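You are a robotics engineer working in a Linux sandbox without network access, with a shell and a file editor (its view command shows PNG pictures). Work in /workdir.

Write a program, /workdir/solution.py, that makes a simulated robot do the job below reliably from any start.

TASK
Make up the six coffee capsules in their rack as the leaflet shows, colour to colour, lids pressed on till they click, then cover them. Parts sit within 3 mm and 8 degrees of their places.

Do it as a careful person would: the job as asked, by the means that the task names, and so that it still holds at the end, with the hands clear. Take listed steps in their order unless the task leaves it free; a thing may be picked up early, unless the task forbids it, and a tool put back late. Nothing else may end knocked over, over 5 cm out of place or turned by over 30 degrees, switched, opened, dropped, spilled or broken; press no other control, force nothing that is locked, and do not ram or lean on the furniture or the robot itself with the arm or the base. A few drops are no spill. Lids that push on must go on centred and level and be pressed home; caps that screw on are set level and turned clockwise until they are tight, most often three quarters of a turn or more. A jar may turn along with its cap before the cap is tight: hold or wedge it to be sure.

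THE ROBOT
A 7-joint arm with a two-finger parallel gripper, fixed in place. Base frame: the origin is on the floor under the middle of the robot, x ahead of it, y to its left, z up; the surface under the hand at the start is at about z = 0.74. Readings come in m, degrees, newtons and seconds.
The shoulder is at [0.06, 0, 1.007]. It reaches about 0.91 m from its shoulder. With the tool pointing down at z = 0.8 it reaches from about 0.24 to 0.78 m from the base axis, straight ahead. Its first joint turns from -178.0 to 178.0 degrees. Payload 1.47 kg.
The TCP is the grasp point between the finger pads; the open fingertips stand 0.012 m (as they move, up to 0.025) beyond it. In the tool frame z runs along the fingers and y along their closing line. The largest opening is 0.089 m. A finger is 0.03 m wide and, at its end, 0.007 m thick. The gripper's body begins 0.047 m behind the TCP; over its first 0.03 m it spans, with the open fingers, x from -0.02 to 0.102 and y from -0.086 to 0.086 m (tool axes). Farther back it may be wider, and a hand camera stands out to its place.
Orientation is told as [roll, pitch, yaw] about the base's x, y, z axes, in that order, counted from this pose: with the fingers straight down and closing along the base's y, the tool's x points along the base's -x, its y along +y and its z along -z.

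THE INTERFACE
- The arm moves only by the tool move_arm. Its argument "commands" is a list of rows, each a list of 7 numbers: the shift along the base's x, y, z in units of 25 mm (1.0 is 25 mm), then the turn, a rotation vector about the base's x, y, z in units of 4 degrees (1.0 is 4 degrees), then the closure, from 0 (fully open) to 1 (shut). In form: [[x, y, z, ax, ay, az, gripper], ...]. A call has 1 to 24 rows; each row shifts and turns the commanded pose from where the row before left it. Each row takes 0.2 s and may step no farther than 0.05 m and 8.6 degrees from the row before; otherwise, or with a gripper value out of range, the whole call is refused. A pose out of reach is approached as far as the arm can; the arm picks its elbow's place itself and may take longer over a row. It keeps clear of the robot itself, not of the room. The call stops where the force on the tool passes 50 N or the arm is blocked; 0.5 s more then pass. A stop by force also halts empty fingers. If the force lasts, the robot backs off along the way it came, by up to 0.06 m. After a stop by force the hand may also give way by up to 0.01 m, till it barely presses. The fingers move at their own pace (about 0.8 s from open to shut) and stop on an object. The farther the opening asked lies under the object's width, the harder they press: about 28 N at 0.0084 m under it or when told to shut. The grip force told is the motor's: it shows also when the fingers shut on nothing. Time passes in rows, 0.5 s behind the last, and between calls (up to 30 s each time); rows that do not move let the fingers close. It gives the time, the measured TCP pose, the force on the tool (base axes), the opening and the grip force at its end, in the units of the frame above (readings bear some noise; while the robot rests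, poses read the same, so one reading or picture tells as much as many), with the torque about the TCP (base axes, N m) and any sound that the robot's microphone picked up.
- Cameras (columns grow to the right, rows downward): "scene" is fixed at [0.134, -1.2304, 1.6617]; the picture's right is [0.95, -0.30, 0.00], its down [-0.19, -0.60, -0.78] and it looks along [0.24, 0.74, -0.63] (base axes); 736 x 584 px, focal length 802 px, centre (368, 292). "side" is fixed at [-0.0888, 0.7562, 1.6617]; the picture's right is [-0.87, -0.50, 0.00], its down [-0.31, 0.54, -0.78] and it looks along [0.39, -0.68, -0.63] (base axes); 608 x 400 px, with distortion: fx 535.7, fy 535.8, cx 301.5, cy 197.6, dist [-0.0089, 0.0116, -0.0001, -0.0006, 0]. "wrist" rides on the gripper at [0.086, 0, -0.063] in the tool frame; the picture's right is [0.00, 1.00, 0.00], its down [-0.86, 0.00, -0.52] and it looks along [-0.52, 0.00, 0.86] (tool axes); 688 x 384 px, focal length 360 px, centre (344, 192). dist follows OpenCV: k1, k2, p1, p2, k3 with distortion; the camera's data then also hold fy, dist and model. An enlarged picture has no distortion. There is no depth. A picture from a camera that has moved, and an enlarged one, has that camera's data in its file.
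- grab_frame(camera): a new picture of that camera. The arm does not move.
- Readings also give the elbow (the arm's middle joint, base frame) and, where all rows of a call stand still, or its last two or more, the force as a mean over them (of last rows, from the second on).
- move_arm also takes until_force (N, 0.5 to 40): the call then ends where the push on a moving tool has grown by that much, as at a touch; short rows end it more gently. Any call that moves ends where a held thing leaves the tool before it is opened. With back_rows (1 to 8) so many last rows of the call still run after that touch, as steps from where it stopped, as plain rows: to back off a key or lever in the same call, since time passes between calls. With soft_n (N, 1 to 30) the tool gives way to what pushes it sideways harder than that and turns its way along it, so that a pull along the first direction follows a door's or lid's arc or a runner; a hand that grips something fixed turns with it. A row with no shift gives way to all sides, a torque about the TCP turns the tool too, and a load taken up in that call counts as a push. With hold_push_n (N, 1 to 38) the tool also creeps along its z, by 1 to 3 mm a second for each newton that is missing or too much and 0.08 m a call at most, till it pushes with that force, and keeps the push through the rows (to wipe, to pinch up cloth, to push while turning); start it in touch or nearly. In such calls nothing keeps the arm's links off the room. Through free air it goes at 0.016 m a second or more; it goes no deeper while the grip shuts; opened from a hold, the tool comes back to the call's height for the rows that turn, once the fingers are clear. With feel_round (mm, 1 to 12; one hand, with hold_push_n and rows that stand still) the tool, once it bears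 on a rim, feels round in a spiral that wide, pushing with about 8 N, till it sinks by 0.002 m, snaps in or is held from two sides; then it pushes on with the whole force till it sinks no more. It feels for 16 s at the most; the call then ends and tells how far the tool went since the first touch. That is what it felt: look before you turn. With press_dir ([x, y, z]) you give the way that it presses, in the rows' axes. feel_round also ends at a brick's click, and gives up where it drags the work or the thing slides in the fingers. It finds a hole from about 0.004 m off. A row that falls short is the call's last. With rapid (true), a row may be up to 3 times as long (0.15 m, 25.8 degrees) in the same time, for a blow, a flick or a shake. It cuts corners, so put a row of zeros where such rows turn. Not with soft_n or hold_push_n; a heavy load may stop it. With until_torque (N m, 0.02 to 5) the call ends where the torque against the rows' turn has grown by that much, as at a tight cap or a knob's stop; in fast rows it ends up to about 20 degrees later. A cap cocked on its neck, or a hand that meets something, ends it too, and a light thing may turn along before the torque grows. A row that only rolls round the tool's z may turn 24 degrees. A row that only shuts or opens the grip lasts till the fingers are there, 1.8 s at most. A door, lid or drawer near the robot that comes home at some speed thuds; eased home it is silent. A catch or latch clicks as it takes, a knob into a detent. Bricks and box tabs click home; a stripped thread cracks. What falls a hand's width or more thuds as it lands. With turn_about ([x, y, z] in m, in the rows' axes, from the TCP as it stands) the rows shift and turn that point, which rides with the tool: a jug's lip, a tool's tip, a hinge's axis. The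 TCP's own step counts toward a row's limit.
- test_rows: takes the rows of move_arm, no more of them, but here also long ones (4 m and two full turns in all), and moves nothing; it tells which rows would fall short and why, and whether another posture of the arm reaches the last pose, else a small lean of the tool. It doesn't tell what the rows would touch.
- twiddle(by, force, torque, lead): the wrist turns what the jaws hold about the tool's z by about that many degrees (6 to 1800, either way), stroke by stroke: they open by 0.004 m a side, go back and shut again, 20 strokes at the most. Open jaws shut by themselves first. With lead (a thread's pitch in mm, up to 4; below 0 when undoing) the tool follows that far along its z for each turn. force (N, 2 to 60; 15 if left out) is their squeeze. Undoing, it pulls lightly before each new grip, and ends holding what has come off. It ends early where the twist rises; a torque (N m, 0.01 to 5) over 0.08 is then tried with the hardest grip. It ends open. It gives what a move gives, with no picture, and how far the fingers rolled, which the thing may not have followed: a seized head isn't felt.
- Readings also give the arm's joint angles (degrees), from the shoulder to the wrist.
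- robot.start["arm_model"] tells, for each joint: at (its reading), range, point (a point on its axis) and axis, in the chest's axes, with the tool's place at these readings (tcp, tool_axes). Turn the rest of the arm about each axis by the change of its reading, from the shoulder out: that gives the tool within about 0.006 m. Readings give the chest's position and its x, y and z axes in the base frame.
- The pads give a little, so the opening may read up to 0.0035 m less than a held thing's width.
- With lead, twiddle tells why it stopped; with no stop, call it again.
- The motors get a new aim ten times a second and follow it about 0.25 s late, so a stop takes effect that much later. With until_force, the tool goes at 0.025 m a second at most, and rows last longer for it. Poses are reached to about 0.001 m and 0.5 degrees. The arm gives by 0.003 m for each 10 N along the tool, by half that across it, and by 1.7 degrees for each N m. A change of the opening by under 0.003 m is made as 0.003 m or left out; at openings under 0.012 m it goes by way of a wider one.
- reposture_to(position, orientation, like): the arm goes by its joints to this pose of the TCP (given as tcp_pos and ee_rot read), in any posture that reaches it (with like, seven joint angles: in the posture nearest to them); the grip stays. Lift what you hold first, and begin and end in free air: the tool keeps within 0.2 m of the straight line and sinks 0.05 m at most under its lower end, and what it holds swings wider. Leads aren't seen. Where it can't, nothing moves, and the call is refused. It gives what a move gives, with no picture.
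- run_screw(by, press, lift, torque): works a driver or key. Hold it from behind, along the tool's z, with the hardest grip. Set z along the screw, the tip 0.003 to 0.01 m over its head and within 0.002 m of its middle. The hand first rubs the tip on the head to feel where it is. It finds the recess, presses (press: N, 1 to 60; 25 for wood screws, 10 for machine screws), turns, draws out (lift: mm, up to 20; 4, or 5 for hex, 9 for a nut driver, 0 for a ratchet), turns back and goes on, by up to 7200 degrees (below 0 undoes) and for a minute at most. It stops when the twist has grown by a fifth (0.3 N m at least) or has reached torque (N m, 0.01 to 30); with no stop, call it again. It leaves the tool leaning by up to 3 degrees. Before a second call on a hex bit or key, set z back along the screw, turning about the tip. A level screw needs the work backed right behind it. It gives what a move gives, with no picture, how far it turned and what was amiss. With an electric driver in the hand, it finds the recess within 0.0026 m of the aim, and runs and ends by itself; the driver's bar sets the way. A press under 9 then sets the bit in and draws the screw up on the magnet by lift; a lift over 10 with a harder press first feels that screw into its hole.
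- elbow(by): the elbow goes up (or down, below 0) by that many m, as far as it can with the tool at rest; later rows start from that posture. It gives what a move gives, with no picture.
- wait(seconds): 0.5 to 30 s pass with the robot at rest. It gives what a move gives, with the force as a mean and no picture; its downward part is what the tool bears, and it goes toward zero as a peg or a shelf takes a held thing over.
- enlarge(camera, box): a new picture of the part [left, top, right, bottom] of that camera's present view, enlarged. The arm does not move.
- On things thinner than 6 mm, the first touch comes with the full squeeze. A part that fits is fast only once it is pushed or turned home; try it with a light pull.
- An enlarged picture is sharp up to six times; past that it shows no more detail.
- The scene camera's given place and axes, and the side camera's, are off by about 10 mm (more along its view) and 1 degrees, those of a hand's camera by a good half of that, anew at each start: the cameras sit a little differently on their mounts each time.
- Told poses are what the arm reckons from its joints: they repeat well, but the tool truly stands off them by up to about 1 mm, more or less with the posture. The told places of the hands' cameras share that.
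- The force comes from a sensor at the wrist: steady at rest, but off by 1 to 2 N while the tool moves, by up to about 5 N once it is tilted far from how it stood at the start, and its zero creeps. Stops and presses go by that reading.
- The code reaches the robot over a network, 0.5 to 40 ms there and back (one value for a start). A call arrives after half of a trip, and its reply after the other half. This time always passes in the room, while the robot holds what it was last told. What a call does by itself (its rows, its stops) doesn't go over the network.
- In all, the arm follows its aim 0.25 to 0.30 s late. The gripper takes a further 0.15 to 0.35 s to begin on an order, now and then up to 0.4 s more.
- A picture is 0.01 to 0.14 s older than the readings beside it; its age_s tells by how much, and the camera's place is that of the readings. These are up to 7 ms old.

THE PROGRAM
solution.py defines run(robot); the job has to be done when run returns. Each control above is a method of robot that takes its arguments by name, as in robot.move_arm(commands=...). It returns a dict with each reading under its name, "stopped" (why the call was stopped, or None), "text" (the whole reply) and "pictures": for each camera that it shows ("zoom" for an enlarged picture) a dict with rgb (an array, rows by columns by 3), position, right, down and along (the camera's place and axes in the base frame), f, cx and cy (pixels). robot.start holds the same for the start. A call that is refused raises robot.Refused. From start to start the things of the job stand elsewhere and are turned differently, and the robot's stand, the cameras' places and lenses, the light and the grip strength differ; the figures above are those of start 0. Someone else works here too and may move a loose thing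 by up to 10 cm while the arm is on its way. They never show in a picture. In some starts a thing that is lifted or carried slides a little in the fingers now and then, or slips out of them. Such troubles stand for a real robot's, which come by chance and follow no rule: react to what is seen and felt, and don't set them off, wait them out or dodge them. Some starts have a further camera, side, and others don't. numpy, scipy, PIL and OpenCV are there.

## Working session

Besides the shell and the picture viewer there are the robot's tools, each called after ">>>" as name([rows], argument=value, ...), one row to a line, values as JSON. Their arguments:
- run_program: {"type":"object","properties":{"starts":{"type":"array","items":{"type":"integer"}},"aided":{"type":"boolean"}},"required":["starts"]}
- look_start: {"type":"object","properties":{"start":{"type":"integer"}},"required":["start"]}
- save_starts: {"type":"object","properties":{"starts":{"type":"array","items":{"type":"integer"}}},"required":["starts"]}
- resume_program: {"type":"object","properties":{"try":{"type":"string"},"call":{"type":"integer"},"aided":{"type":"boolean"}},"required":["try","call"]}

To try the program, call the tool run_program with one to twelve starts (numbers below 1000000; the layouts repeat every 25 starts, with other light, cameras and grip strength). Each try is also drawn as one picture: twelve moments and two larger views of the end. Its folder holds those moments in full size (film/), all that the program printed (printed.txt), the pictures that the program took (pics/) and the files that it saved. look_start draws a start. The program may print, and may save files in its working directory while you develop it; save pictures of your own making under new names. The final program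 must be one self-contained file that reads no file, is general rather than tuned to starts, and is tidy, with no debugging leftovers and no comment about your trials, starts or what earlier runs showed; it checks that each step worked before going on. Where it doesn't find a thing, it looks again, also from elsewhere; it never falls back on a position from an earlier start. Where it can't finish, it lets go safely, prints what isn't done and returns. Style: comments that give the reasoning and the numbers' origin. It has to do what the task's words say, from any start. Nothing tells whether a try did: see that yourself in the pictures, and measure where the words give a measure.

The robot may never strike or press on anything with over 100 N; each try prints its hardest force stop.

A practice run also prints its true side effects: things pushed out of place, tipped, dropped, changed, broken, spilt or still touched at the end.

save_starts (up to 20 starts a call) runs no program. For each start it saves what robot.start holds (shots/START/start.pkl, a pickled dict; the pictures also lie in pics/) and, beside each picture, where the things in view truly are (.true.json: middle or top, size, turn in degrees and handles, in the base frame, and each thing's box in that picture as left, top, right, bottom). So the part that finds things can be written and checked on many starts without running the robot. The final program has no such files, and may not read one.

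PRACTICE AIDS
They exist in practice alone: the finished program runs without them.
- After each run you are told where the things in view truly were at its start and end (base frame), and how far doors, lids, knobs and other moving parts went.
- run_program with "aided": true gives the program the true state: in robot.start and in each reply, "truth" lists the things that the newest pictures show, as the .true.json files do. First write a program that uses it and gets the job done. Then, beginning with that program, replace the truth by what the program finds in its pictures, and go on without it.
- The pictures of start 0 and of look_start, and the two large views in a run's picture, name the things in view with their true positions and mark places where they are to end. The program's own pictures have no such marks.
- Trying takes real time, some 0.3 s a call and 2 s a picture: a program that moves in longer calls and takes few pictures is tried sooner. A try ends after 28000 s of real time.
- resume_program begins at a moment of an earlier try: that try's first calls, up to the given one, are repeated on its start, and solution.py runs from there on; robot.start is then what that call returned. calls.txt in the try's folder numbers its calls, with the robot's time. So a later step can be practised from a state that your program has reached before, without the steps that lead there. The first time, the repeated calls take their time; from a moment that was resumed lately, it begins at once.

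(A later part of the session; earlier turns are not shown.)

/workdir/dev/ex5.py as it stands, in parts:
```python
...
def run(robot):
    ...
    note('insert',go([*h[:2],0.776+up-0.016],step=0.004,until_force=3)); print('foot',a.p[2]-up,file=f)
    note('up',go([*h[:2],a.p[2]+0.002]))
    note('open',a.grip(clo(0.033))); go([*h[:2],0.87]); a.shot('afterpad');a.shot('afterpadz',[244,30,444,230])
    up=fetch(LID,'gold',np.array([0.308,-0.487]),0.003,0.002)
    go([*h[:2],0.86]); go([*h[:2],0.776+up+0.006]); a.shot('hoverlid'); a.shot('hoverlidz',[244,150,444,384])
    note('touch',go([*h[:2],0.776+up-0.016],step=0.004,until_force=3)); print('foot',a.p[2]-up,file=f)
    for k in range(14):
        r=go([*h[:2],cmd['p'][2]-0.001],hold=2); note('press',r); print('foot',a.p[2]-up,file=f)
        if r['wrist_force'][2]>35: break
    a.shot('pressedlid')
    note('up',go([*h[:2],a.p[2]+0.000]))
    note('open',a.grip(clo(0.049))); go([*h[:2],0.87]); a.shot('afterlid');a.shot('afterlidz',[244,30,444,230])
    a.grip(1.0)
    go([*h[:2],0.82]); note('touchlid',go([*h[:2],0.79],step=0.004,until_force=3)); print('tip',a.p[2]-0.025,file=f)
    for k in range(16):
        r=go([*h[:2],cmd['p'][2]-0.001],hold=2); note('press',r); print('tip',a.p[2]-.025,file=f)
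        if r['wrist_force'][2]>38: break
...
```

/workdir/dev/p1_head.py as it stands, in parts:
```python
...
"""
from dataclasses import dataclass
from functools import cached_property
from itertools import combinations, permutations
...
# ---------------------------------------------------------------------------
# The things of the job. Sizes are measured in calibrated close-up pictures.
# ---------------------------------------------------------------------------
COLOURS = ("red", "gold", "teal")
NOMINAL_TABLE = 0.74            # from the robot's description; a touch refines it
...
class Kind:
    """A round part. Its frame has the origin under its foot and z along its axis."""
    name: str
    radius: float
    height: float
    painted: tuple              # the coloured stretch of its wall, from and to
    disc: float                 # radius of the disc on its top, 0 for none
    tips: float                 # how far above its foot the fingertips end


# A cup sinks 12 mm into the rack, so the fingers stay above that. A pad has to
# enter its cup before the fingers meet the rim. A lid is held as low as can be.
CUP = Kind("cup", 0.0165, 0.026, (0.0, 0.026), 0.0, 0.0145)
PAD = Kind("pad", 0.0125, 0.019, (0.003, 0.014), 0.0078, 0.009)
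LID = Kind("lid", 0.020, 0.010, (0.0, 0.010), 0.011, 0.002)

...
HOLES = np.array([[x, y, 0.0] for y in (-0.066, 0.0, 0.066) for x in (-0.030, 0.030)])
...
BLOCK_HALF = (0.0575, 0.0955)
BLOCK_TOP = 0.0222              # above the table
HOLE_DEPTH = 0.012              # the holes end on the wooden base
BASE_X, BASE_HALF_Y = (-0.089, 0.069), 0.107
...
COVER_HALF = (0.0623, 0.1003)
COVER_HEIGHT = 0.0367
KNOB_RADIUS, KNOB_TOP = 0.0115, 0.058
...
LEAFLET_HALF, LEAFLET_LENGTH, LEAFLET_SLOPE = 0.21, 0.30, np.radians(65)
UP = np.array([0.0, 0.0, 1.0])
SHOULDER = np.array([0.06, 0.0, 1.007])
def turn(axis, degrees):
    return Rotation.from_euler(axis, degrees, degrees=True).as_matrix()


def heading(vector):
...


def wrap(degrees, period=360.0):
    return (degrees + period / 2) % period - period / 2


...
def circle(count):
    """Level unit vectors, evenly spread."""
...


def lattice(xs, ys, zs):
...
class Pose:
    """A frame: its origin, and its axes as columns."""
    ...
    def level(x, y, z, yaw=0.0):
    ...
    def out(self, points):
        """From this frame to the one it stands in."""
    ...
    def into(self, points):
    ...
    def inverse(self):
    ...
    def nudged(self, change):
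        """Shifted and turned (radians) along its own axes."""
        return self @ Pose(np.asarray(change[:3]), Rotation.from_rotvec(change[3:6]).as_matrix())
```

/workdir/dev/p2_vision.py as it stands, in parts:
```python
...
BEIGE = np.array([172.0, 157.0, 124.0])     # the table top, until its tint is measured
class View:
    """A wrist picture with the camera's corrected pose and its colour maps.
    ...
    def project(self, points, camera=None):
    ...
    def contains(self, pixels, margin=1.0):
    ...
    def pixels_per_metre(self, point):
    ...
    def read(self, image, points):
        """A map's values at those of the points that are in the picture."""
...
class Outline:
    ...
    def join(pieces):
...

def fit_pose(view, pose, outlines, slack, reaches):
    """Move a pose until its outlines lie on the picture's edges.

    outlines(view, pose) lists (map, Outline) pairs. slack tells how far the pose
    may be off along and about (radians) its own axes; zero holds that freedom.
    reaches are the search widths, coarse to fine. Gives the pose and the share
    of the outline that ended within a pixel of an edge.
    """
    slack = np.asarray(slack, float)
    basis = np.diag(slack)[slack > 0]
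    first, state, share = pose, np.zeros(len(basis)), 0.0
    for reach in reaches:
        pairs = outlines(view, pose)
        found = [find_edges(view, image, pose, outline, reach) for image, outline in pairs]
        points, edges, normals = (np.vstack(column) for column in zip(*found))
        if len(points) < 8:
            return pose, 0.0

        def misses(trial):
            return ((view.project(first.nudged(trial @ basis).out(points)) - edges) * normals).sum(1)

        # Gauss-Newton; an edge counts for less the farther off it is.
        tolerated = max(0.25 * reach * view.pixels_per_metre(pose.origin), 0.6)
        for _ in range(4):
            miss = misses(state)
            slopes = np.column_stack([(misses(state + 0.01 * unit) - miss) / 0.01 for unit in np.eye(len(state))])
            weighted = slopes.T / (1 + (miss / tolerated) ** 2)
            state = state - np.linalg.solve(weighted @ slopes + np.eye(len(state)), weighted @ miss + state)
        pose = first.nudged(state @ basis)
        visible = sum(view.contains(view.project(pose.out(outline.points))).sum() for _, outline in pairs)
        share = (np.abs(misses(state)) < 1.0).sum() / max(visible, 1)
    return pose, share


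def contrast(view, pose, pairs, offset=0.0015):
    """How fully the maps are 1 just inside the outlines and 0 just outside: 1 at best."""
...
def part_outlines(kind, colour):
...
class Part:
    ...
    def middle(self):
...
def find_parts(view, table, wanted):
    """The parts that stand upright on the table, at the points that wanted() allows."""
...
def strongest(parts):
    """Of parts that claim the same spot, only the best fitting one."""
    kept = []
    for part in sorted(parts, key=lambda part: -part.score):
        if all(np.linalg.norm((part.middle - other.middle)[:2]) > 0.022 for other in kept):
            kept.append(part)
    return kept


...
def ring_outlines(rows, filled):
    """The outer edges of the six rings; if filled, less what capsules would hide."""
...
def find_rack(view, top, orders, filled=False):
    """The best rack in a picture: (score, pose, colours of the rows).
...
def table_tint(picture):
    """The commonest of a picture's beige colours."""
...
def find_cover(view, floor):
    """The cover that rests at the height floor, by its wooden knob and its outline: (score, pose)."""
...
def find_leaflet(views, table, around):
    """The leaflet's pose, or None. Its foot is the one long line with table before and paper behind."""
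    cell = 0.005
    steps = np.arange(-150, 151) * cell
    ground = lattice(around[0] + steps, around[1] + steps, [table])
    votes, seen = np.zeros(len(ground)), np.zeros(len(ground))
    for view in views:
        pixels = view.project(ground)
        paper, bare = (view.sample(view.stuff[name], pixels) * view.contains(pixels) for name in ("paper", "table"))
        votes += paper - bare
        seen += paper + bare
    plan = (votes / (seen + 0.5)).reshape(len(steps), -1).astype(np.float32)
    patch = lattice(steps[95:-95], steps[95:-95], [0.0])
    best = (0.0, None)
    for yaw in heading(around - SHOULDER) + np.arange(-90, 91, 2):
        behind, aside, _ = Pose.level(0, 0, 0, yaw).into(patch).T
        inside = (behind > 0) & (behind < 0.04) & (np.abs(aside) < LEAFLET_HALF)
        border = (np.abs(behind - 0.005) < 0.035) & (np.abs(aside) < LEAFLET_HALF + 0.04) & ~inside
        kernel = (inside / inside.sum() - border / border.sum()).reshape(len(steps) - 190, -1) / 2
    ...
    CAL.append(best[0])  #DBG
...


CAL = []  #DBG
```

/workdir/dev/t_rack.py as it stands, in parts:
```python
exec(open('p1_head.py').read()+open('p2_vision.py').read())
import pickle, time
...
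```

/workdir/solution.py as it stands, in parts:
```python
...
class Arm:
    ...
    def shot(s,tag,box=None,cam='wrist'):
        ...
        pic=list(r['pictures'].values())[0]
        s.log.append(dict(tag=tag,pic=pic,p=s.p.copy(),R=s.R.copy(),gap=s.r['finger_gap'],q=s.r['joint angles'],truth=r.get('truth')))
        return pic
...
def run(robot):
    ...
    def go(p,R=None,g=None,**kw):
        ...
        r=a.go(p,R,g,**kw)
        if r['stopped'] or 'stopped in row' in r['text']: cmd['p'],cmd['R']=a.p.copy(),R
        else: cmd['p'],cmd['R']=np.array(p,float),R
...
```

View /tmp/a.png

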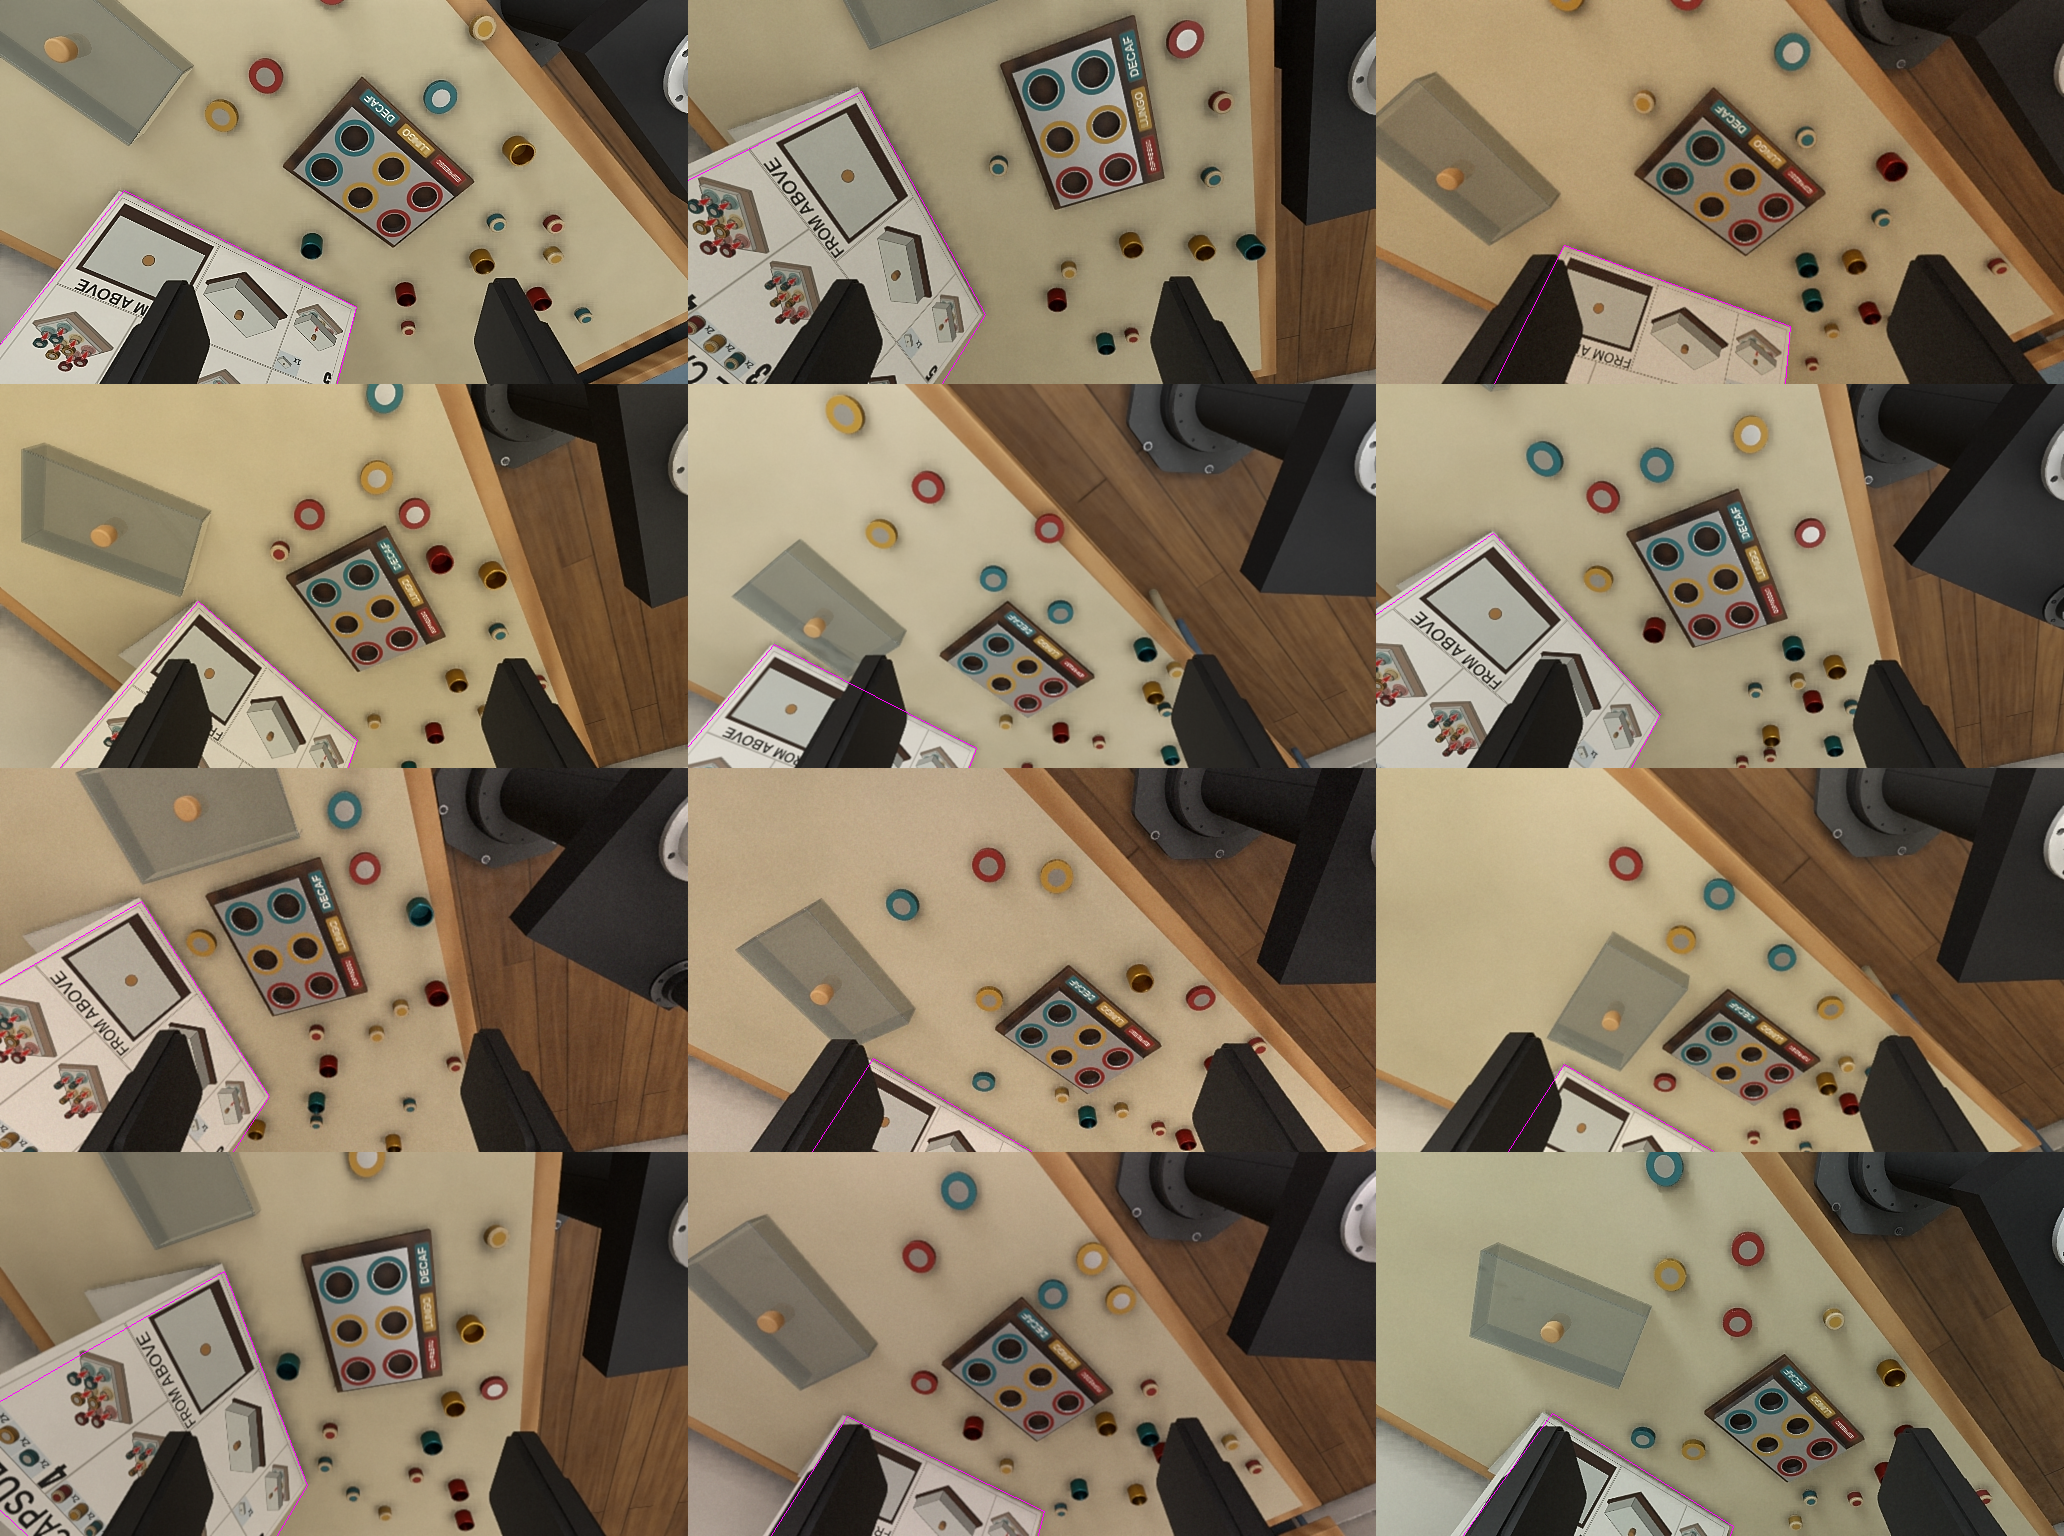

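```bash
cd /workdir/dev; python3 - <<'EOF'
s=open('p1_head.py').read()
s=s.replace("from dataclasses import dataclass\n","from dataclasses import dataclass, replace\n")
s=s.replace("""    tips: float                 # how far above its foot the fingertips end
""","""    tips: float                 # how far above its foot the fingertips end
    mouth: float                # the rim that it has to pass, above the rack's top
    seat: float                 # where its foot comes to rest, above the rack's top
""")
s=s.replace("""CUP = Kind("cup", 0.0165, 0.026, (0.0, 0.026), 0.0, 0.0145)
PAD = Kind("pad", 0.0125, 0.019, (0.003, 0.014), 0.0078, 0.009)
LID = Kind("lid", 0.020, 0.010, (0.0, 0.010), 0.011, 0.002)""","""CUP = Kind("cup", 0.0165, 0.026, (0.0, 0.026), 0.0, 0.015, 0.0, -0.012)
PAD = Kind("pad", 0.0125, 0.019, (0.003, 0.014), 0.0078, 0.011, 0.014, -0.0087)
LID = Kind("lid", 0.020, 0.010, (0.0, 0.010), 0.011, 0.002, 0.014, 0.0092)""")
s=s.replace("""def wrap(""","""def azimuth(point):
    return heading(point - SHOULDER)


def distance(one, other):
    \"\"\"How far apart two points are, seen from above.\"\"\"
    return float(np.hypot(*(one - other)[:2]))


def wrap(""")
s=s.replace("""    return Rotation.from_euler(axis, degrees, degrees=True).as_matrix()
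""","""    return cv2.Rodrigues(np.eye(3)["xyz".index(axis)] * np.radians(degrees))[0]
""")
s=s.replace("Rotation.from_rotvec(change[3:6]).as_matrix())","cv2.Rodrigues(np.array(change[3:6], float))[0])")
open('p1_head.py','w').write(s)
s=open('p2_vision.py').read()
s=s.replace('def fit_pose(view, pose, outlines, slack, reaches):','def fit_pose(view, pose, outlines, slack, reaches, pivot=None):')
s=s.replace("""    may be off along and about (radians) its own axes; zero holds that freedom.
    reaches""","""    may be off along and about (radians) the pivot's axes, or else its own; zero
    holds that freedom. reaches""")
s=s.replace("    first, state, share = pose, np.zeros(len(basis)), 0.0\n","    pivot = pivot or pose\n    carried, state, share = pivot.inverse() @ pose, np.zeros(len(basis)), 0.0\n")
s=s.replace("view.project(first.nudged(trial @ basis).out(points))","view.project((pivot.nudged(trial @ basis) @ carried).out(points))")
s=s.replace("pose = first.nudged(state @ basis)","pose = pivot.nudged(state @ basis) @ carried")
s=s.replace("np.linalg.norm((part.middle - other.middle)[:2]) > 0.022","distance(part.middle, other.middle) > 0.022")
s=s.replace("heading(around - SHOULDER)","azimuth(around)")
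open('p2_vision.py','w').write(s)
EOF
cat > p3_arm.py <<'EOF'
# ---------------------------------------------------------------------------
# The hand, and what it has to keep clear of
# ---------------------------------------------------------------------------

WIDEST = 0.0889
FINGERS_DOWN = np.diag([-1.0, 1.0, -1.0])
TRAVEL_HEIGHT = 0.068           # the lowest point on a journey clears the knob, the tallest loose thing


class Trouble(Exception):
    """A step did not work out; the message says what was seen or felt."""


def finger_reach(gap):
    """How far the fingertips stand beyond the TCP, from touches at these openings."""
    return float(np.interp(gap, [0.0, 0.025, 0.033, 0.040, 0.049, 0.058, 0.071, 0.089],
                           [0.025, 0.0255, 0.0253, 0.0244, 0.0232, 0.022, 0.019, 0.013]))


def hand_points(gap):
    """Points on the hand's outside, in the tool frame."""
    tip, half, width = finger_reach(gap), gap / 2, np.linspace(-0.015, 0.015, 5)
    sides = np.array([-1.0, 1.0])
    return np.vstack([
        lattice(width, np.outer(sides, [half, half + 0.007]).ravel(), [tip + 0.001, tip - 0.008]),
        lattice(width, sides * (half + 0.016), [tip - 0.015, tip - 0.028]),
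        lattice(width[::2], sides * (half + 0.030), [-0.012]),                  # the linkage
        lattice(width[::2], sides * (half + 0.045), [-0.025, -0.05]),
        lattice([-0.02, 0.02], np.linspace(-0.07, 0.07, 5), [-0.05, -0.08]),    # the body
        lattice([0.05, 0.075, 0.105], sides * 0.018, [-0.047, -0.08]),          # the camera
        lattice([-0.055], sides * 0.04, [-0.09, -0.14]),                        # the box at its back
        *(circle(8) * 0.055 - UP * back for back in (0.12, 0.19, 0.26))])       # the wrist


@dataclass(frozen=True, eq=False)
class Stance:
    """A pose of the tool whose closing line is level.

    A lean above zero swings the fingers toward the camera's side.
    """
    point: np.ndarray
    yaw: float
    lean: float = 0.0

    @staticmethod
    def of(pose):
        yaw = heading(pose.axes[:, 1]) - 90
        along = turn("z", -yaw) @ pose.axes[:, 2]
        return Stance(pose.origin, yaw, float(np.degrees(np.arctan2(-along[0], -along[2]))))

    @staticmethod
    def from_polar(bearing, radius, z, swing, lean=0.0):
        return Stance(Pose.level(*SHOULDER[:2], z, bearing).out([radius, 0, 0]), bearing + swing, lean)

    @property
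    def polar(self):
        """The same round the shoulder. At a swing of 180 the camera is outermost and the last joint at 0."""
        bearing = azimuth(self.point)
        return np.array([bearing, distance(self.point, SHOULDER), self.point[2], (self.yaw - bearing) % 360, self.lean])

    @cached_property
    def pose(self):
        return Pose(self.point, turn("z", self.yaw) @ turn("y", self.lean) @ FINGERS_DOWN)

    @property
    def reachable(self):
        """By the arm model, the wrist bends 0.247 behind the TCP, 0.076 off its axis, within 0.645 of the shoulder."""
        x, y, z = self.pose.into(SHOULDER)
        _, radius, _, swing, _ = self.polar
        return np.hypot(np.hypot(x, y) - 0.076, z + 0.247) < 0.636 and radius > 0.185 and 30 <= swing <= 330

    def shifted(self, by):
        return replace(self, point=self.point + by)

    def backed(self, by):
        return self.shifted(-by * self.pose.axes[:, 2])

    def way_to(self, goal, stride):
        """Stances in even steps round the shoulder: clear of the robot and of the wrist's stop."""
        change = goal.polar - self.polar
        arc = np.radians(change[0]) * max(self.polar[1], goal.polar[1])
        # A row may turn by 8.6 degrees.
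        count = max(np.linalg.norm([arc, *change[1:3]]) / stride, np.hypot(change[0] + change[3], change[4]) / 8.0)
        return [Stance.from_polar(*(self.polar + change * share))
                for share in np.linspace(0, 1, int(count) + 2)[1:]]


def pinch(base, tips, width, yaw, lean):
    """The stance that holds an upright cylinder, the fingertips that far above its base.

    Leaning fingers dip with one corner, so they take it near that corner, 2 mm above the ground.
    """
    aside = -0.009 * np.clip(lean / 20, -1, 1)
    if lean:
        tips = 0.002 + (0.015 - abs(aside)) * np.sin(np.radians(abs(lean)))
    stance = Stance(base + UP * tips, yaw, lean)
    return stance.shifted(-stance.pose.axes @ [aside, 0, finger_reach(width)])


def upright(held, foot, yaw):
    """The stance in which a thing, held as it is, stands upright with its foot at that point."""
    axis = held.axes[:, 2]
    stance = Stance(foot, yaw, float(np.degrees(np.arctan2(axis[0], -axis[2]))))
    return stance.shifted(-stance.pose.axes @ held.origin)


def outside(*excesses):
    """The distance from a solid, given how far points lie beyond each pair of its faces."""
    excess = np.stack(excesses, -1)
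    return np.linalg.norm(excess.clip(0), axis=-1) + excess.max(-1).clip(max=0)


def from_box(points, low, high):
    return outside(*np.maximum(np.subtract(low, points), points - high).T)


def from_cylinder(points, radius, height):
    return outside(np.hypot(points[:, 0], points[:, 1]) - radius, np.abs(points[:, 2] - height / 2) - height / 2)


class Scene:
    """What is known of the table."""

    def __init__(self):
        self.table = NOMINAL_TABLE
        self.rack = self.rows = self.cover = self.leaflet = None
        self.loose = []                         # parts that wait on the table
        self.stacks = [[] for _ in HOLES]       # the kinds that each hole has got so far
        self.vacated = []                       # spots that a part has been taken from

    def colour(self, hole):
        return self.rows[hole // 2]

    def over_hole(self, hole, height):
        return self.rack.out(HOLES[hole] + UP * height)

    def is_open_table(self, point):
        """Whether a part could stand there: within reach, and not where the rack or the leaflet is."""
        x, y, _ = self.rack.into(point)
        if distance(point, SHOULDER) > 0.92 or (BASE_X[0] < x < BASE_X[1] and abs(y) < BASE_HALF_Y):
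            return False
        if self.leaflet is None:
            return True
        x, y, _ = self.leaflet.into(point)
        return x < 0 or abs(y) > LEAFLET_HALF

    def room(self, points, besides=None):
        """The least distance from these points to anything but the table top and the thing besides."""
        local = self.rack.into(points)
        # The robot's column is some 0.13 thick.
        gaps = [np.hypot(*(points - SHOULDER)[:, :2].T) - 0.09,
                from_box(local, (BASE_X[0], -BASE_HALF_Y, -1), (BASE_X[1], BASE_HALF_Y, -HOLE_DEPTH)),
                from_box(local, (-BLOCK_HALF[0], -BLOCK_HALF[1], -1), (*BLOCK_HALF, 0))]
        gaps += [from_cylinder(local - hole, stack[-1].radius if LID in stack else CUP.radius, LID.seat + LID.height)
                 for hole, stack in zip(HOLES, self.stacks) if stack]
        gaps += [from_cylinder(part.pose.into(points), part.kind.radius, part.kind.height)
                 for part in self.loose if part is not besides]
        if self.cover is not None and self.cover is not besides:
            local = self.cover.into(points)
            gaps += [from_box(local, (-COVER_HALF[0], -COVER_HALF[1], 0), (*COVER_HALF, COVER_HEIGHT)),
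                     from_cylinder(local, KNOB_RADIUS, KNOB_TOP)]
        if self.leaflet is not None:
            # Its ends are found less exactly than its foot.
            x, y, z = self.leaflet.into(points).T
            sine, cosine = np.sin(LEAFLET_SLOPE), np.cos(LEAFLET_SLOPE)
            gaps.append(outside(z * cosine - x * sine, np.abs(y) - LEAFLET_HALF - 0.012, z - LEAFLET_LENGTH * sine))
        return min(gap.min() for gap in gaps)

    def room_along(self, stances, shape, besides=None):
        """The same for a shape in the tool frame at each of these stances; below zero if one is out of reach."""
        if not all(stance.reachable for stance in stances):
            return -1.0
        return self.room(np.vstack([stance.pose.out(shape) for stance in stances]), besides)

    def route(self, start, goal, shape):
        """The corners of a clear way: up, across and down; if need be higher, or nearer the robot."""
        needed = min(self.room(start.pose.out(shape)), self.room(goal.pose.out(shape)), 0.02) - 0.002
        hang = max(end.point[2] - end.pose.out(shape)[:, 2].min() for end in (start, goal))
        lowest = max(start.point[2], goal.point[2], self.table + TRAVEL_HEIGHT + hang)
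        inner = min(start.polar[1], goal.polar[1])
        for rise in (0.0, 0.04, 0.1, 0.2):
            for widest in (np.inf, inner, max(inner - 0.1, 0.3)):
                corners = [Stance.from_polar(bearing, min(radius, widest), lowest + rise, swing, lean)
                           for bearing, radius, _, swing, lean in (start.polar, goal.polar)] + [goal]
                way = [step for here, there in zip([start] + corners, corners)
                       if np.linalg.norm(here.polar - there.polar) > 1e-3 for step in here.way_to(there, 0.015)]
                if not way or self.room_along(way, shape) >= needed:
                    return corners
        raise Trouble("there is no clear way")


# ---------------------------------------------------------------------------
# The arm
# ---------------------------------------------------------------------------

class Arm:
    """Moves by stances, and keeps track of the pose last commanded."""

    def __init__(self, robot):
        self.robot = robot
        self.reading = robot.start
        self.aim = self.tool
        self.opening = WIDEST
        self.sounds = []

    @property
    def tool(self):
        angles = Rotation.from_euler("xyz", self.reading["ee_rot"], degrees=True)
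        return Pose(np.array(self.reading["tcp_pos"], float), angles.as_matrix() @ FINGERS_DOWN)

    @property
    def stance(self):
        return Stance.of(self.aim)

    @property
    def gap(self):
        return self.reading["finger_gap"]

    @property
    def force(self):
        return np.array(self.reading["wrist_force"], float)

    def picture(self):
        CALLS[0] += 1  #DBG
        return self.robot.grab_frame(camera="wrist")["pictures"]["wrist"]

    def follow(self, stances, **options):
        """Run one row for each stance. Tells whether all of them ran."""
        closure = float(np.clip(1 - self.opening / WIDEST, 0, 1))
        for first in range(0, len(stances), 24):
            rows = []
            for stance in stances[first:first + 24]:
                twist = Rotation.from_matrix(stance.pose.axes @ self.aim.axes.T).as_rotvec(degrees=True)
                rows.append([*np.round([*(stance.point - self.aim.origin) / 0.025, *twist / 4], 5).tolist(), closure])
                self.aim = stance.pose
            self.reading = self.robot.move_arm(commands=rows, **options)
            note_call(self.reading, len(rows), options, self.aim)  #DBG
            self.sounds += [line for line in self.reading["text"].splitlines() if line.startswith("heard")]
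            if self.reading["stopped"] or "stopped in row" in self.reading["text"]:
                self.aim = self.tool
                return False
        return True

    def go(self, goal, stride=0.04):
        """Through free air."""
        if np.linalg.norm(goal.polar - self.stance.polar) < 3e-4:
            return
        if not self.follow(self.stance.way_to(goal, stride)):
            raise Trouble(f"the arm stopped on its way ({self.reading['stopped']})")
        # Poses are reached to about 1 mm.
        miss = self.tool.origin - self.aim.origin
        if np.linalg.norm(miss) > 0.004:
            self.aim = self.tool
            raise Trouble("the arm fell short")
        self.aim = replace(self.aim, origin=self.aim.origin + 0.25 * miss)

    def feel(self, goal, force, stride):
        """Toward a stance until something pushes back that hard. Tells whether it did."""
        return not self.follow(self.stance.way_to(goal, stride), until_force=force)

    def grip(self, opening):
        self.opening = opening
        self.follow([self.stance])

    def unwind(self, stance):
        """Go there by the joints, ending with the elbow upright over the shoulder."""
        bearing, _, _, swing, _ = stance.polar
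        angles = Rotation.from_matrix(stance.pose.axes @ FINGERS_DOWN).as_euler("xyz", degrees=True)
        try:
            self.reading = self.robot.reposture_to(position=stance.point.tolist(), orientation=angles.tolist(),
                                                   like=[bearing, -5, 0, 100, 0, 75, 180 - swing])
        except self.robot.Refused as refusal:
            raise Trouble(f"the arm cannot change its posture ({refusal})") from None
        note_call(self.reading, 0, {}, stance.pose)  #DBG
        self.aim = self.tool


EOF
cat > p4_job.py <<'EOF'
# ---------------------------------------------------------------------------
# The job
# ---------------------------------------------------------------------------

SURVEY_HEIGHT = 0.38            # above the table; the leaflet is 0.27 tall
LOOK_BACK = 0.08                # from so far behind a grasp, the thing shows clear of the fingers
HOVER = 0.012                   # a held thing is measured so far above its place
SWINGS = range(40, 321, 10)


@dataclass(eq=False)
class Load:
    """What the hand holds; held is its pose in the tool frame."""
    outlines: object
    points: np.ndarray
    width: float
    held: Pose


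class Job:
    def __init__(self, robot):
        self.arm = Arm(robot)
        self.scene = Scene()
        self.mount, self.tint = np.zeros(6), BEIGE
        self.load = None
        self.clicked = set()
        self.covered = False

    # -- Moving and looking --------------------------------------------------

    def shape(self, opening=None):
        points = hand_points(opening or (self.load.width if self.load else self.arm.opening))
        return np.vstack([points, self.load.held.out(self.load.points)]) if self.load else points

    def travel(self, goal):
        for corner in self.scene.route(self.arm.stance, goal, self.shape()):
            self.arm.go(corner, 0.03 if self.load else 0.045)
            self.check_hold()

    def check_hold(self):
        if self.load and abs(self.arm.gap - self.load.width) > 0.0025:
            raise Trouble(f"the fingers are {self.arm.gap * 1000:.0f} mm apart, not {self.load.width * 1000:.0f}")

    def look(self, tag=""):
        view = View(self.arm.picture(), self.mount, self.tint)
        note_view(self, tag)  #DBG
        return view

    def parts_in(self, view):
        """The loose parts that a picture shows whole: inside its frame and above the fingertips."""
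        finger_row = view.project(self.arm.tool.out([0.015, 0, finger_reach(self.arm.gap)]))[1]

        def wanted(point):
            pixel, size = view.project(point), 0.016 * view.pixels_per_metre(point)
            return self.scene.is_open_table(point) and view.contains(pixel, size) and pixel[1] + size < finger_row

        return find_parts(view, self.scene.table, wanted)

    def take_note(self, view):
        """Bring the scene up to date with a close picture. Gives the parts in it."""
        scene, seen = self.scene, self.parts_in(view)
        scene.loose = seen + [part for part in scene.loose
                              if all(distance(part.middle, other.middle) > 0.022 for other in seen)]
        score, cover = find_cover(view, scene.table)
        if score > 0.5 and scene.cover is not None:
            scene.cover = cover
        return seen

    # -- Getting to know the table -------------------------------------------

    def locate_rack(self):
        """Look down from high up, at ever wider bearings, until all six rings show."""
        arm, scene = self.arm, self.scene
        bearing, height = arm.stance.polar[0], scene.table + SURVEY_HEIGHT
        arm.go(arm.stance.shifted(UP * (height - arm.stance.point[2])))
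        arm.unwind(Stance.from_polar(bearing, 0.45, height, 90))
        for swing, offsets in ((90, (0, -25, -50, 25, 50, -75)), (270, (-40, -15, 10, 35, 60, 85))):
            for offset in offsets:
                arm.go(Stance.from_polar(np.clip(bearing + offset, -120, 120), 0.45, height, swing))
                picture = arm.picture()
                self.tint = table_tint(picture)
                score, pose, rows = find_rack(View(picture, self.mount, self.tint), scene.table + BLOCK_TOP,
                                              list(permutations(COLOURS)))
                note(f"rack score {score:.2f}")  #DBG
                # Four rings of a rack that is taken one row off would score 2/3.
                if score > 0.75:
                    scene.rack, scene.rows = pose, rows
                    return
        raise Trouble("the rack is nowhere to be seen")

    def calibrate(self):
        """Feel the height of the rack's top, then look at it from all round."""
        arm, scene = self.arm, self.scene
        # Between four holes the top is flat; the camera stays on the side away from the leaflet.
        bearing, radius = Stance(scene.rack.out([0, 0.033, 0]), 0).polar[:2]
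        nominal = scene.table + BLOCK_TOP + finger_reach(0)
        arm.opening = 0.0
        arm.go(Stance.from_polar(bearing, radius, arm.stance.point[2], 90))
        arm.go(Stance.from_polar(bearing, radius, nominal + 0.03, 90))
        if not arm.feel(arm.stance.shifted(-UP * 0.06), 4, 0.004):
            raise Trouble("the rack's top was not felt")
        arm.go(arm.stance.shifted(UP * 0.003))
        arm.feel(arm.stance.shifted(-UP * 0.006), 3, 0.001)
        top = arm.tool.origin[2] - finger_reach(0)
        scene.table = top - BLOCK_TOP
        arm.go(arm.stance.shifted(UP * 0.1))

        arm.opening = WIDEST
        bearing, radius = Stance(scene.rack.origin, 0).polar[:2]
        pictures = []
        for swing, height in ((90, 0.13), (50, 0.17), (130, 0.19), (180, 0.15), (225, 0.2), (270, 0.13), (310, 0.17)):
            arm.go(Stance.from_polar(bearing, radius - 0.02, top + height, swing))
            pictures.append(arm.picture())
        self.tint = np.median([table_tint(picture) for picture in pictures], axis=0)
        found = calibrate(pictures, self.tint, top, scene.rows)
        if found is None:
            raise Trouble("the pictures of the rack do not agree")
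        self.mount, scene.rack = found
        note(f"cal {CAL[-1]} top {top:.4f} rack {scene.rack.origin.round(4)} {scene.rack.yaw:.2f} mount {(self.mount * 1e3).round(1)} tint {self.tint}")  #DBG

    def survey(self, swing, spread):
        """Sweep over the table on both sides of the rack and note everything anew."""
        arm, scene = self.arm, self.scene
        bearing, radius = Stance(scene.rack.origin, 0).polar[:2]
        # The camera looks sideways, about 10 degrees of bearing ahead of the hand.
        bearings = bearing + np.arange(-spread, spread + 1, 18) + (-6 if swing < 180 else 16)
        if abs(arm.stance.polar[0] - bearings[-1]) < abs(arm.stance.polar[0] - bearings[0]):
            bearings = bearings[::-1]
        views, parts = [], []
        arm.opening = WIDEST
        for each in bearings.clip(-130, 130):
            self.travel(Stance.from_polar(each, np.clip(radius, 0.42, 0.55), scene.table + SURVEY_HEIGHT, swing))
            views.append(self.look("survey"))
            # The steeper the view, the surer a lid is told from a cup.
            parts += [replace(part, score=part.score - 0.5 * distance(part.middle, views[-1].camera.origin))
                      for part in self.parts_in(views[-1])]
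        scene.leaflet = scene.leaflet or find_leaflet(views, scene.table, scene.rack.origin)
        scene.loose = [part for part in strongest(parts) if scene.is_open_table(part.middle)]
        score, cover = max((find_cover(view, scene.table) for view in views), key=lambda found: found[0])
        scene.cover = cover if score > 0.3 else scene.cover
        note(f"survey cover {score:.2f} leaflet {CAL[-1]} {len(scene.loose)} " + ", ".join(f"{p} {p.score:.2f} {p.middle[:2].round(3)}" for p in scene.loose))  #DBG

    def track_rack(self, view):
        """Refit the rack where it is believed to be; that takes out the arm's own error of a millimetre."""
        scene = self.scene
        outlines = ring_outlines(scene.rows, any(scene.stacks))
        pose, share = fit_pose(view, scene.rack, outlines, (0.003, 0.003, 0, 0, 0, 0.01), (0.004, 0.002, 0.001))
        note(f"track {share:.2f} {((pose.origin - scene.rack.origin) * 1e3).round(1)} {pose.yaw - scene.rack.yaw:.2f}")  #DBG
        if share > 0.3:
            scene.rack = pose
        return share > 0.3

    # -- Picking up ------------------------------------------------------------

    def best_stance(self, options, opening, besides=None):
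        """Of the options (stance, extra cost), the roomiest that needs little lean and little turn of the wrist."""
        shape, ranked = hand_points(opening), []
        for stance, cost in options:
            way = [stance, *(stance.backed(LOOK_BACK * share) for share in (0.15, 0.3, 0.6, 1.0)),
                   stance.shifted(UP * TRAVEL_HEIGHT)]
            room = self.scene.room_along(way, shape, besides)
            if room > 0.001:
                ranked.append((cost + 1500 * max(0.011 - room, 0) + abs(stance.polar[3] - 180) / 100, stance, room))
        if not ranked:
            raise Trouble("the hand finds no room")
        note("stance %s room %.3f" % (min(ranked, key=lambda entry: entry[0])[1].polar.round(3), min(ranked, key=lambda entry: entry[0])[2]))  #DBG
        return min(ranked, key=lambda entry: entry[0])[1]

    def plan_grasp(self, part):
        kind, foot = part.kind, part.pose.origin
        # A part taken with a lean has to be put down and taken again, hence the 10.
        options = [(pinch(foot, kind.tips, 2 * kind.radius, azimuth(foot) + swing, lean), lean and 10 + lean / 5)
                   for swing in SWINGS for lean in (0, 12, 20, 28, 36, 44, 52)]
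        return self.best_stance(options, 2 * kind.radius + 0.012, part)

    def pick(self, grasp, load, squeeze):
        """From behind the grasp: go in by feel, grip and lift."""
        arm = self.arm
        arm.go(grasp.backed(0.035))
        if arm.feel(grasp, 4, 0.005):
            arm.go(grasp.backed(LOOK_BACK))
            raise Trouble("a finger met something")
        arm.grip(load.width - squeeze)
        # The closing fingers centre the thing between them.
        held = arm.tool.inverse() @ load.held
        self.load = replace(load, held=replace(held, origin=held.origin * [1, 0, 1]))
        self.check_hold()
        arm.go(grasp.shifted(UP * TRAVEL_HEIGHT), 0.02)
        self.check_hold()

    def take(self, part):
        """Pick a part up. Gives it as it last stood, and the stance it was taken in."""
        kind = part.kind
        self.arm.opening = 2 * kind.radius + 0.012
        grasp = self.plan_grasp(part)
        for _ in range(4):
            self.travel(grasp.backed(LOOK_BACK))
            seen = [other for other in self.take_note(self.look(f"part {part}")) if str(other) == str(part)]
            if part in self.scene.loose:
                self.scene.loose.remove(part)
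            if not seen:
                raise Trouble(f"the {part} is no longer where it was")
            part = min(seen, key=lambda other: distance(other.middle, part.middle))
            note(f"saw {part} {part.score:.2f} {part.middle.round(4)}")  #DBG
            looked_from, grasp = grasp, self.plan_grasp(part)
            if distance(grasp.point, looked_from.point) < 0.012 and abs(wrap(grasp.yaw - looked_from.yaw)) < 25:
                break
        self.travel(grasp.backed(LOOK_BACK))
        rims = np.vstack([circle(12) * kind.radius + UP * z for z in (0, kind.height)])
        self.pick(grasp, Load(part_outlines(kind, part.colour), rims, 2 * kind.radius, part.pose), 0.004)
        self.scene.loose.remove(part)
        self.scene.vacated.append(part.pose.origin)
        return part, grasp

    # -- Putting down ----------------------------------------------------------

    def measure_load(self, view):
        """Refit the held thing, which may have slid or turned between the pads."""
        tool, load = self.arm.tool, self.load
        pads = Pose.level(*tool.out([0, 0, finger_reach(load.width) - 0.005]), self.arm.stance.yaw)
        before = tool @ load.held
        pose, share = fit_pose(view, before, load.outlines, (0.003, 0.001, 0.001, 0, 0.02, 0.03),
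                               (0.004, 0.002, 0.001), pads)
        note(f"load {share:.2f} c {contrast(view, before, load.outlines(view, before)):.2f} {contrast(view, pose, load.outlines(view, pose)):.2f} shift {((pose.origin - before.origin) @ pads.axes * 1e3).round(1)} tilt {pose.tilt:.1f} yaw {pose.yaw - before.yaw:.1f}")  #DBG
        if share > 0.3:
            load.held = tool.inverse() @ pose

    def let_go(self):
        arm = self.arm
        arm.grip(self.load.width + 0.009)
        self.load = None
        arm.go(arm.stance.backed(0.03), 0.015)
        arm.go(arm.stance.backed(LOOK_BACK - 0.03))

    def set_aside(self, part):
        """Stand the held part on a spot near the rack from which another has been taken."""
        arm, scene, held = self.arm, self.scene, self.load.held
        spots = [spot for spot in scene.vacated
                 if distance(spot, SHOULDER) < 0.66 and scene.room(spot[None] + UP * 0.005) > 0.028]
        options = [(upright(held, spot, azimuth(spot) + swing), 10 * distance(spot, scene.rack.origin))
                   for spot in spots for swing in SWINGS[::2]]
        stance = self.best_stance(options, self.load.width + 0.012)
        self.travel(stance.shifted(UP * 0.04))
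        view = self.look("aside")
        self.measure_load(view)
        stance = upright(self.load.held, stance.pose.out(held.origin), stance.yaw)
        arm.go(stance.shifted(UP * 0.01))
        arm.feel(stance.shifted(-UP * 0.006), 3, 0.002)
        self.check_hold()
        scene.loose.append(replace(part, pose=Pose.level(*arm.tool.out(self.load.held.origin)[:2], scene.table)))
        self.let_go()

    def insert(self, kind, hole):
        """Lower the held part into its place by feel, and let go once it is well in."""
        arm, scene = self.arm, self.scene
        above = scene.over_hole(hole, kind.mouth + HOVER + 0.008)
        options = [(upright(self.load.held, above, azimuth(above) + swing), 0) for swing in SWINGS]
        stance = self.best_stance(options, self.load.width + 0.009)
        self.travel(stance.shifted(-UP * 0.008))
        for _ in range(3):
            view = self.look(f"hover {kind.name} {hole}")
            self.measure_load(view)
            self.track_rack(view)
            mouth = scene.over_hole(hole, kind.mouth)
            stance = upright(self.load.held, mouth, stance.yaw)
            # Down to its seat, but not so far that the fingertips meet the rim.
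            tips = stance.pose.out(hand_points(self.load.width))[:, 2].min() - mouth[2]
            depth = kind.mouth - kind.seat if kind is LID else min(kind.mouth - kind.seat, tips - 0.0005)
            arm.go(stance.shifted(UP * 0.004), 0.01)
            arm.feel(stance.shifted(-UP * (depth + 0.003 * (kind is LID))), 7 if kind is LID else 4, 0.0015)
            self.check_hold()
            sunk = mouth[2] - arm.tool.out(self.load.held.origin)[2]
            note(f"insert {kind.name} sunk {sunk * 1e3:.1f} of {depth * 1e3:.1f} force {arm.force}")  #DBG
            if sunk > 0.6 * depth:
                self.let_go()
                return
            arm.go(stance.shifted(UP * HOVER), 0.01)
        raise Trouble(f"the {kind.name} does not go in")

    def press(self, hole):
        """Push a lid home with the shut fingertips, harder step by step until it clicks."""
        arm = self.arm
        arm.opening = 0.0
        on_lid = Stance(self.scene.over_hole(hole, LID.seat + LID.height + finger_reach(0)), arm.stance.yaw)
        arm.grip(0.0)
        arm.go(on_lid.shifted(UP * 0.008))
        rest = arm.force
        if not arm.feel(on_lid.shifted(-UP * 0.006), 3, 0.002):
            arm.go(on_lid.backed(LOOK_BACK))
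            raise Trouble("no lid was felt on the cup")
        first = arm.tool.origin[2]  #DBG
        # The arm gives about 1 mm for 2.2 N. Push fits take up to 35 N; the arm stops at 50 N.
        for _ in range(12):
            push = arm.force - rest
            if push[2] > 40 or (self.heard_click() and push[2] > 6):
                break
            arm.follow([arm.stance.shifted([*push[:2] * 1.5e-4, -0.002])])
        note(f"press first {(first - on_lid.point[2]) * 1e3:.1f} last {(arm.tool.origin[2] - on_lid.point[2]) * 1e3:.1f} push {push.round(1)} {arm.sounds}")  #DBG
        arm.go(on_lid.backed(0.03), 0.015)
        if not self.heard_click():
            raise Trouble("the lid did not click")
        self.clicked.add(hole)

    def heard_click(self):
        return any("snap" in sound or "click" in sound for sound in self.arm.sounds)

    # -- The leaflet's steps ---------------------------------------------------

    def next_part(self, kind):
        """The nearest part that is still needed, and a hole for it; None if no such part is known."""
        scene, pairs = self.scene, []
        for colour in COLOURS:
            holes = [hole for hole, stack in enumerate(scene.stacks) if scene.colour(hole) == colour and kind not in stack]
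            parts = sorted((part for part in scene.loose if part.kind is kind and part.colour == colour),
                           key=lambda part: -part.score)
            pairs += [(part, holes[-1]) for part in parts[:len(holes)]]
        return min(pairs, key=lambda pair: distance(pair[0].middle, SHOULDER), default=None)

    def fill(self, kind):
        scene, troubles = self.scene, 0
        while not all(kind in stack for stack in scene.stacks):
            try:
                if self.next_part(kind) is None:
                    self.survey(270 if troubles % 2 == 0 else 90, 63)
                if self.next_part(kind) is None:
                    raise Trouble(f"a {kind.name} is missing")
                part, hole = self.next_part(kind)
                note(f"== {part} -> {hole}")  #DBG
                part, grasp = self.take(part)
                if grasp.lean:
                    self.set_aside(part)
                    continue
                self.arm.sounds = []
                self.insert(kind, hole)
                scene.stacks[hole].append(kind)
                self.take_note(self.look(f"after {kind.name} {hole}"))
                if kind is LID:
                    self.press(hole)
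            except Trouble as trouble:
                note(f"TROUBLE {trouble}")  #DBG
                print(f"{kind.name}: {trouble}")
                troubles += 1
                self.recover()
                if troubles > 5:
                    raise

    def recover(self):
        arm = self.arm
        self.look("trouble")  #DBG
        if self.load and abs(arm.gap - self.load.width) < 0.0025:
            raise Trouble("still holding")
        self.load = None
        arm.grip(0.06)
        arm.go(arm.stance.backed(0.06))
        self.take_note(self.look("lost"))

    def put_cover(self):
        arm, scene = self.arm, self.scene
        rim = np.vstack([lattice(np.linspace(-1, 1, 7) * COVER_HALF[0], [-COVER_HALF[1], COVER_HALF[1]], [0, COVER_HEIGHT]),
                         lattice([-COVER_HALF[0], COVER_HALF[0]], np.linspace(-1, 1, 11) * COVER_HALF[1], [0, COVER_HEIGHT])])
        width = 2 * KNOB_RADIUS
        above = LID.seat + LID.height + 0.02

        def placing(held, height, near_yaw):
            foot = scene.rack.out(UP * height)
            stance = upright(held, foot, near_yaw)
            return upright(held, foot, near_yaw + wrap(scene.rack.yaw - (stance.pose @ held).yaw, 180))

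        def plan():
            knob, options = scene.cover.out(UP * COVER_HEIGHT), []
            for swing in SWINGS:
                for lean in (0, 8, 14, 20, 26, 32, 40):
                    grasp = pinch(knob, 0.004, width, azimuth(knob) + swing, lean)
                    place = placing(grasp.pose.inverse() @ scene.cover, above, azimuth(scene.rack.origin) + 180)
                    if scene.room_along([place], hand_points(width), scene.cover) > 0.015:
                        options.append((grasp, lean / 4))
            return self.best_stance(options, width + 0.02, scene.cover)

        arm.opening = width + 0.02
        grasp = plan()
        for _ in range(3):
            self.travel(grasp.backed(LOOK_BACK))
            score, cover = find_cover(self.look("cover"), scene.table)
            note(f"cover {score:.2f}")  #DBG
            if score < 0.3:
                raise Trouble("the cover is no longer where it was")
            scene.cover = cover
            looked_from, grasp = grasp, plan()
            if distance(grasp.point, looked_from.point) < 0.012 and abs(wrap(grasp.yaw - looked_from.yaw)) < 25:
                break
        self.travel(grasp.backed(LOOK_BACK))
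        self.pick(grasp, Load(cover_outlines, rim, width, scene.cover), 0.009)
        scene.cover = None
        self.measure_load(self.look("cover held"))
        stance = placing(self.load.held, above, azimuth(scene.rack.origin) + 180)
        self.travel(stance)
        for _ in range(3):
            view = self.look("cover hover")
            self.measure_load(view)
            stance = placing(self.load.held, 0.0, stance.yaw)
            arm.go(stance.shifted(UP * (above - 0.012)), 0.01)
            arm.feel(stance.shifted(-UP * (HOLE_DEPTH + 0.005)), 4, 0.003)
            sunk = scene.rack.origin[2] - arm.tool.out(self.load.held.origin)[2]
            note(f"cover sunk {sunk * 1e3:.1f}")  #DBG
            if sunk > 0.009:
                self.let_go()
                score, cover = find_cover(self.look("cover after"), scene.rack.origin[2] - HOLE_DEPTH)
                note(f"cover after {score:.2f} {cover and (scene.rack.into(cover.origin).round(4), wrap(cover.yaw - scene.rack.yaw, 180))}")  #DBG
                self.covered = True
                return
            arm.go(stance.shifted(UP * above), 0.01)
        raise Trouble("the cover does not go down")

    def work(self):
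        self.locate_rack()
        self.calibrate()
        self.survey(90, 54)
        for kind in (CUP, PAD, LID):
            self.fill(kind)
        self.put_cover()
        self.arm.go(self.arm.stance.backed(0.05))


def run(robot):
    job = Job(robot)
    try:
        job.work()
        print("Done.")
    except Trouble as trouble:
        print(f"Not done: {trouble}")
EOF
cat > dbg.py <<'EOF'


# development logging
import pickle
CALLS = [0]


def note(text):
    with open("dev.txt", "a") as file:
        print(f"[{CALLS[0]}] {text}", file=file)


def note_call(reading, rows, options, aim):
    CALLS[0] += 1
    extra = [line for line in reading["text"].splitlines() if not line.startswith(
        ("t:", "tcp", "ee_", "wrist", "ft_", "finger", "joint", "elbow", "chest", "mean"))]
    with open("calls_dev.txt", "a") as file:
        print(f"[{CALLS[0]}] t {reading['t']} rows {rows} {options} p {reading['tcp_pos']} miss {((reading['tcp_pos'] - aim.origin) * 1e3).round(1)} "
              f"rot {reading['ee_rot']} F {reading['wrist_force']} gap {reading['finger_gap']} {reading['finger_force']} q {reading['joint angles']} "
              f"stopped={reading['stopped']} {extra}", file=file)


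def note_view(job, tag):
    plain = lambda pose: pose and (pose.origin, pose.axes)
    with open("views.pkl", "ab") as file:
        pickle.dump(dict(call=CALLS[0], tag=tag, mount=job.mount, tint=job.tint, tool=plain(job.arm.tool), gap=job.arm.gap,
                         table=job.scene.table, rack=plain(job.scene.rack), rows=job.scene.rows,
                         held=job.load and plain(job.load.held), stacks=[[k.name for k in s] for s in job.scene.stacks]), file)
EOF
cat > build.py <<'EOF'
import sys, re
final = 'final' in sys.argv
text = ''.join(open(f'/workdir/dev/{n}.py').read().rstrip('\n') + '\n\n\n' for n in ('p1_head', 'p2_vision', 'p3_arm', 'p4_job'))
if final:
    text = ''.join(l for l in text.splitlines(True) if not l.rstrip().endswith('#DBG'))
    text = re.sub(r'\n{4,}', '\n\n\n', text)
else:
    text += open('/workdir/dev/dbg.py').read()
open('/workdir/solution.py', 'w').write(text.rstrip('\n') + '\n')
compile(text, 'solution.py', 'exec')
print(len(text.splitlines()), 'lines')
EOF
python3 build.py; python3 -m pyflakes ../solution.py 2>&1 | head
```

```text
1277 lines
python3.13: No module named pyflakes
```

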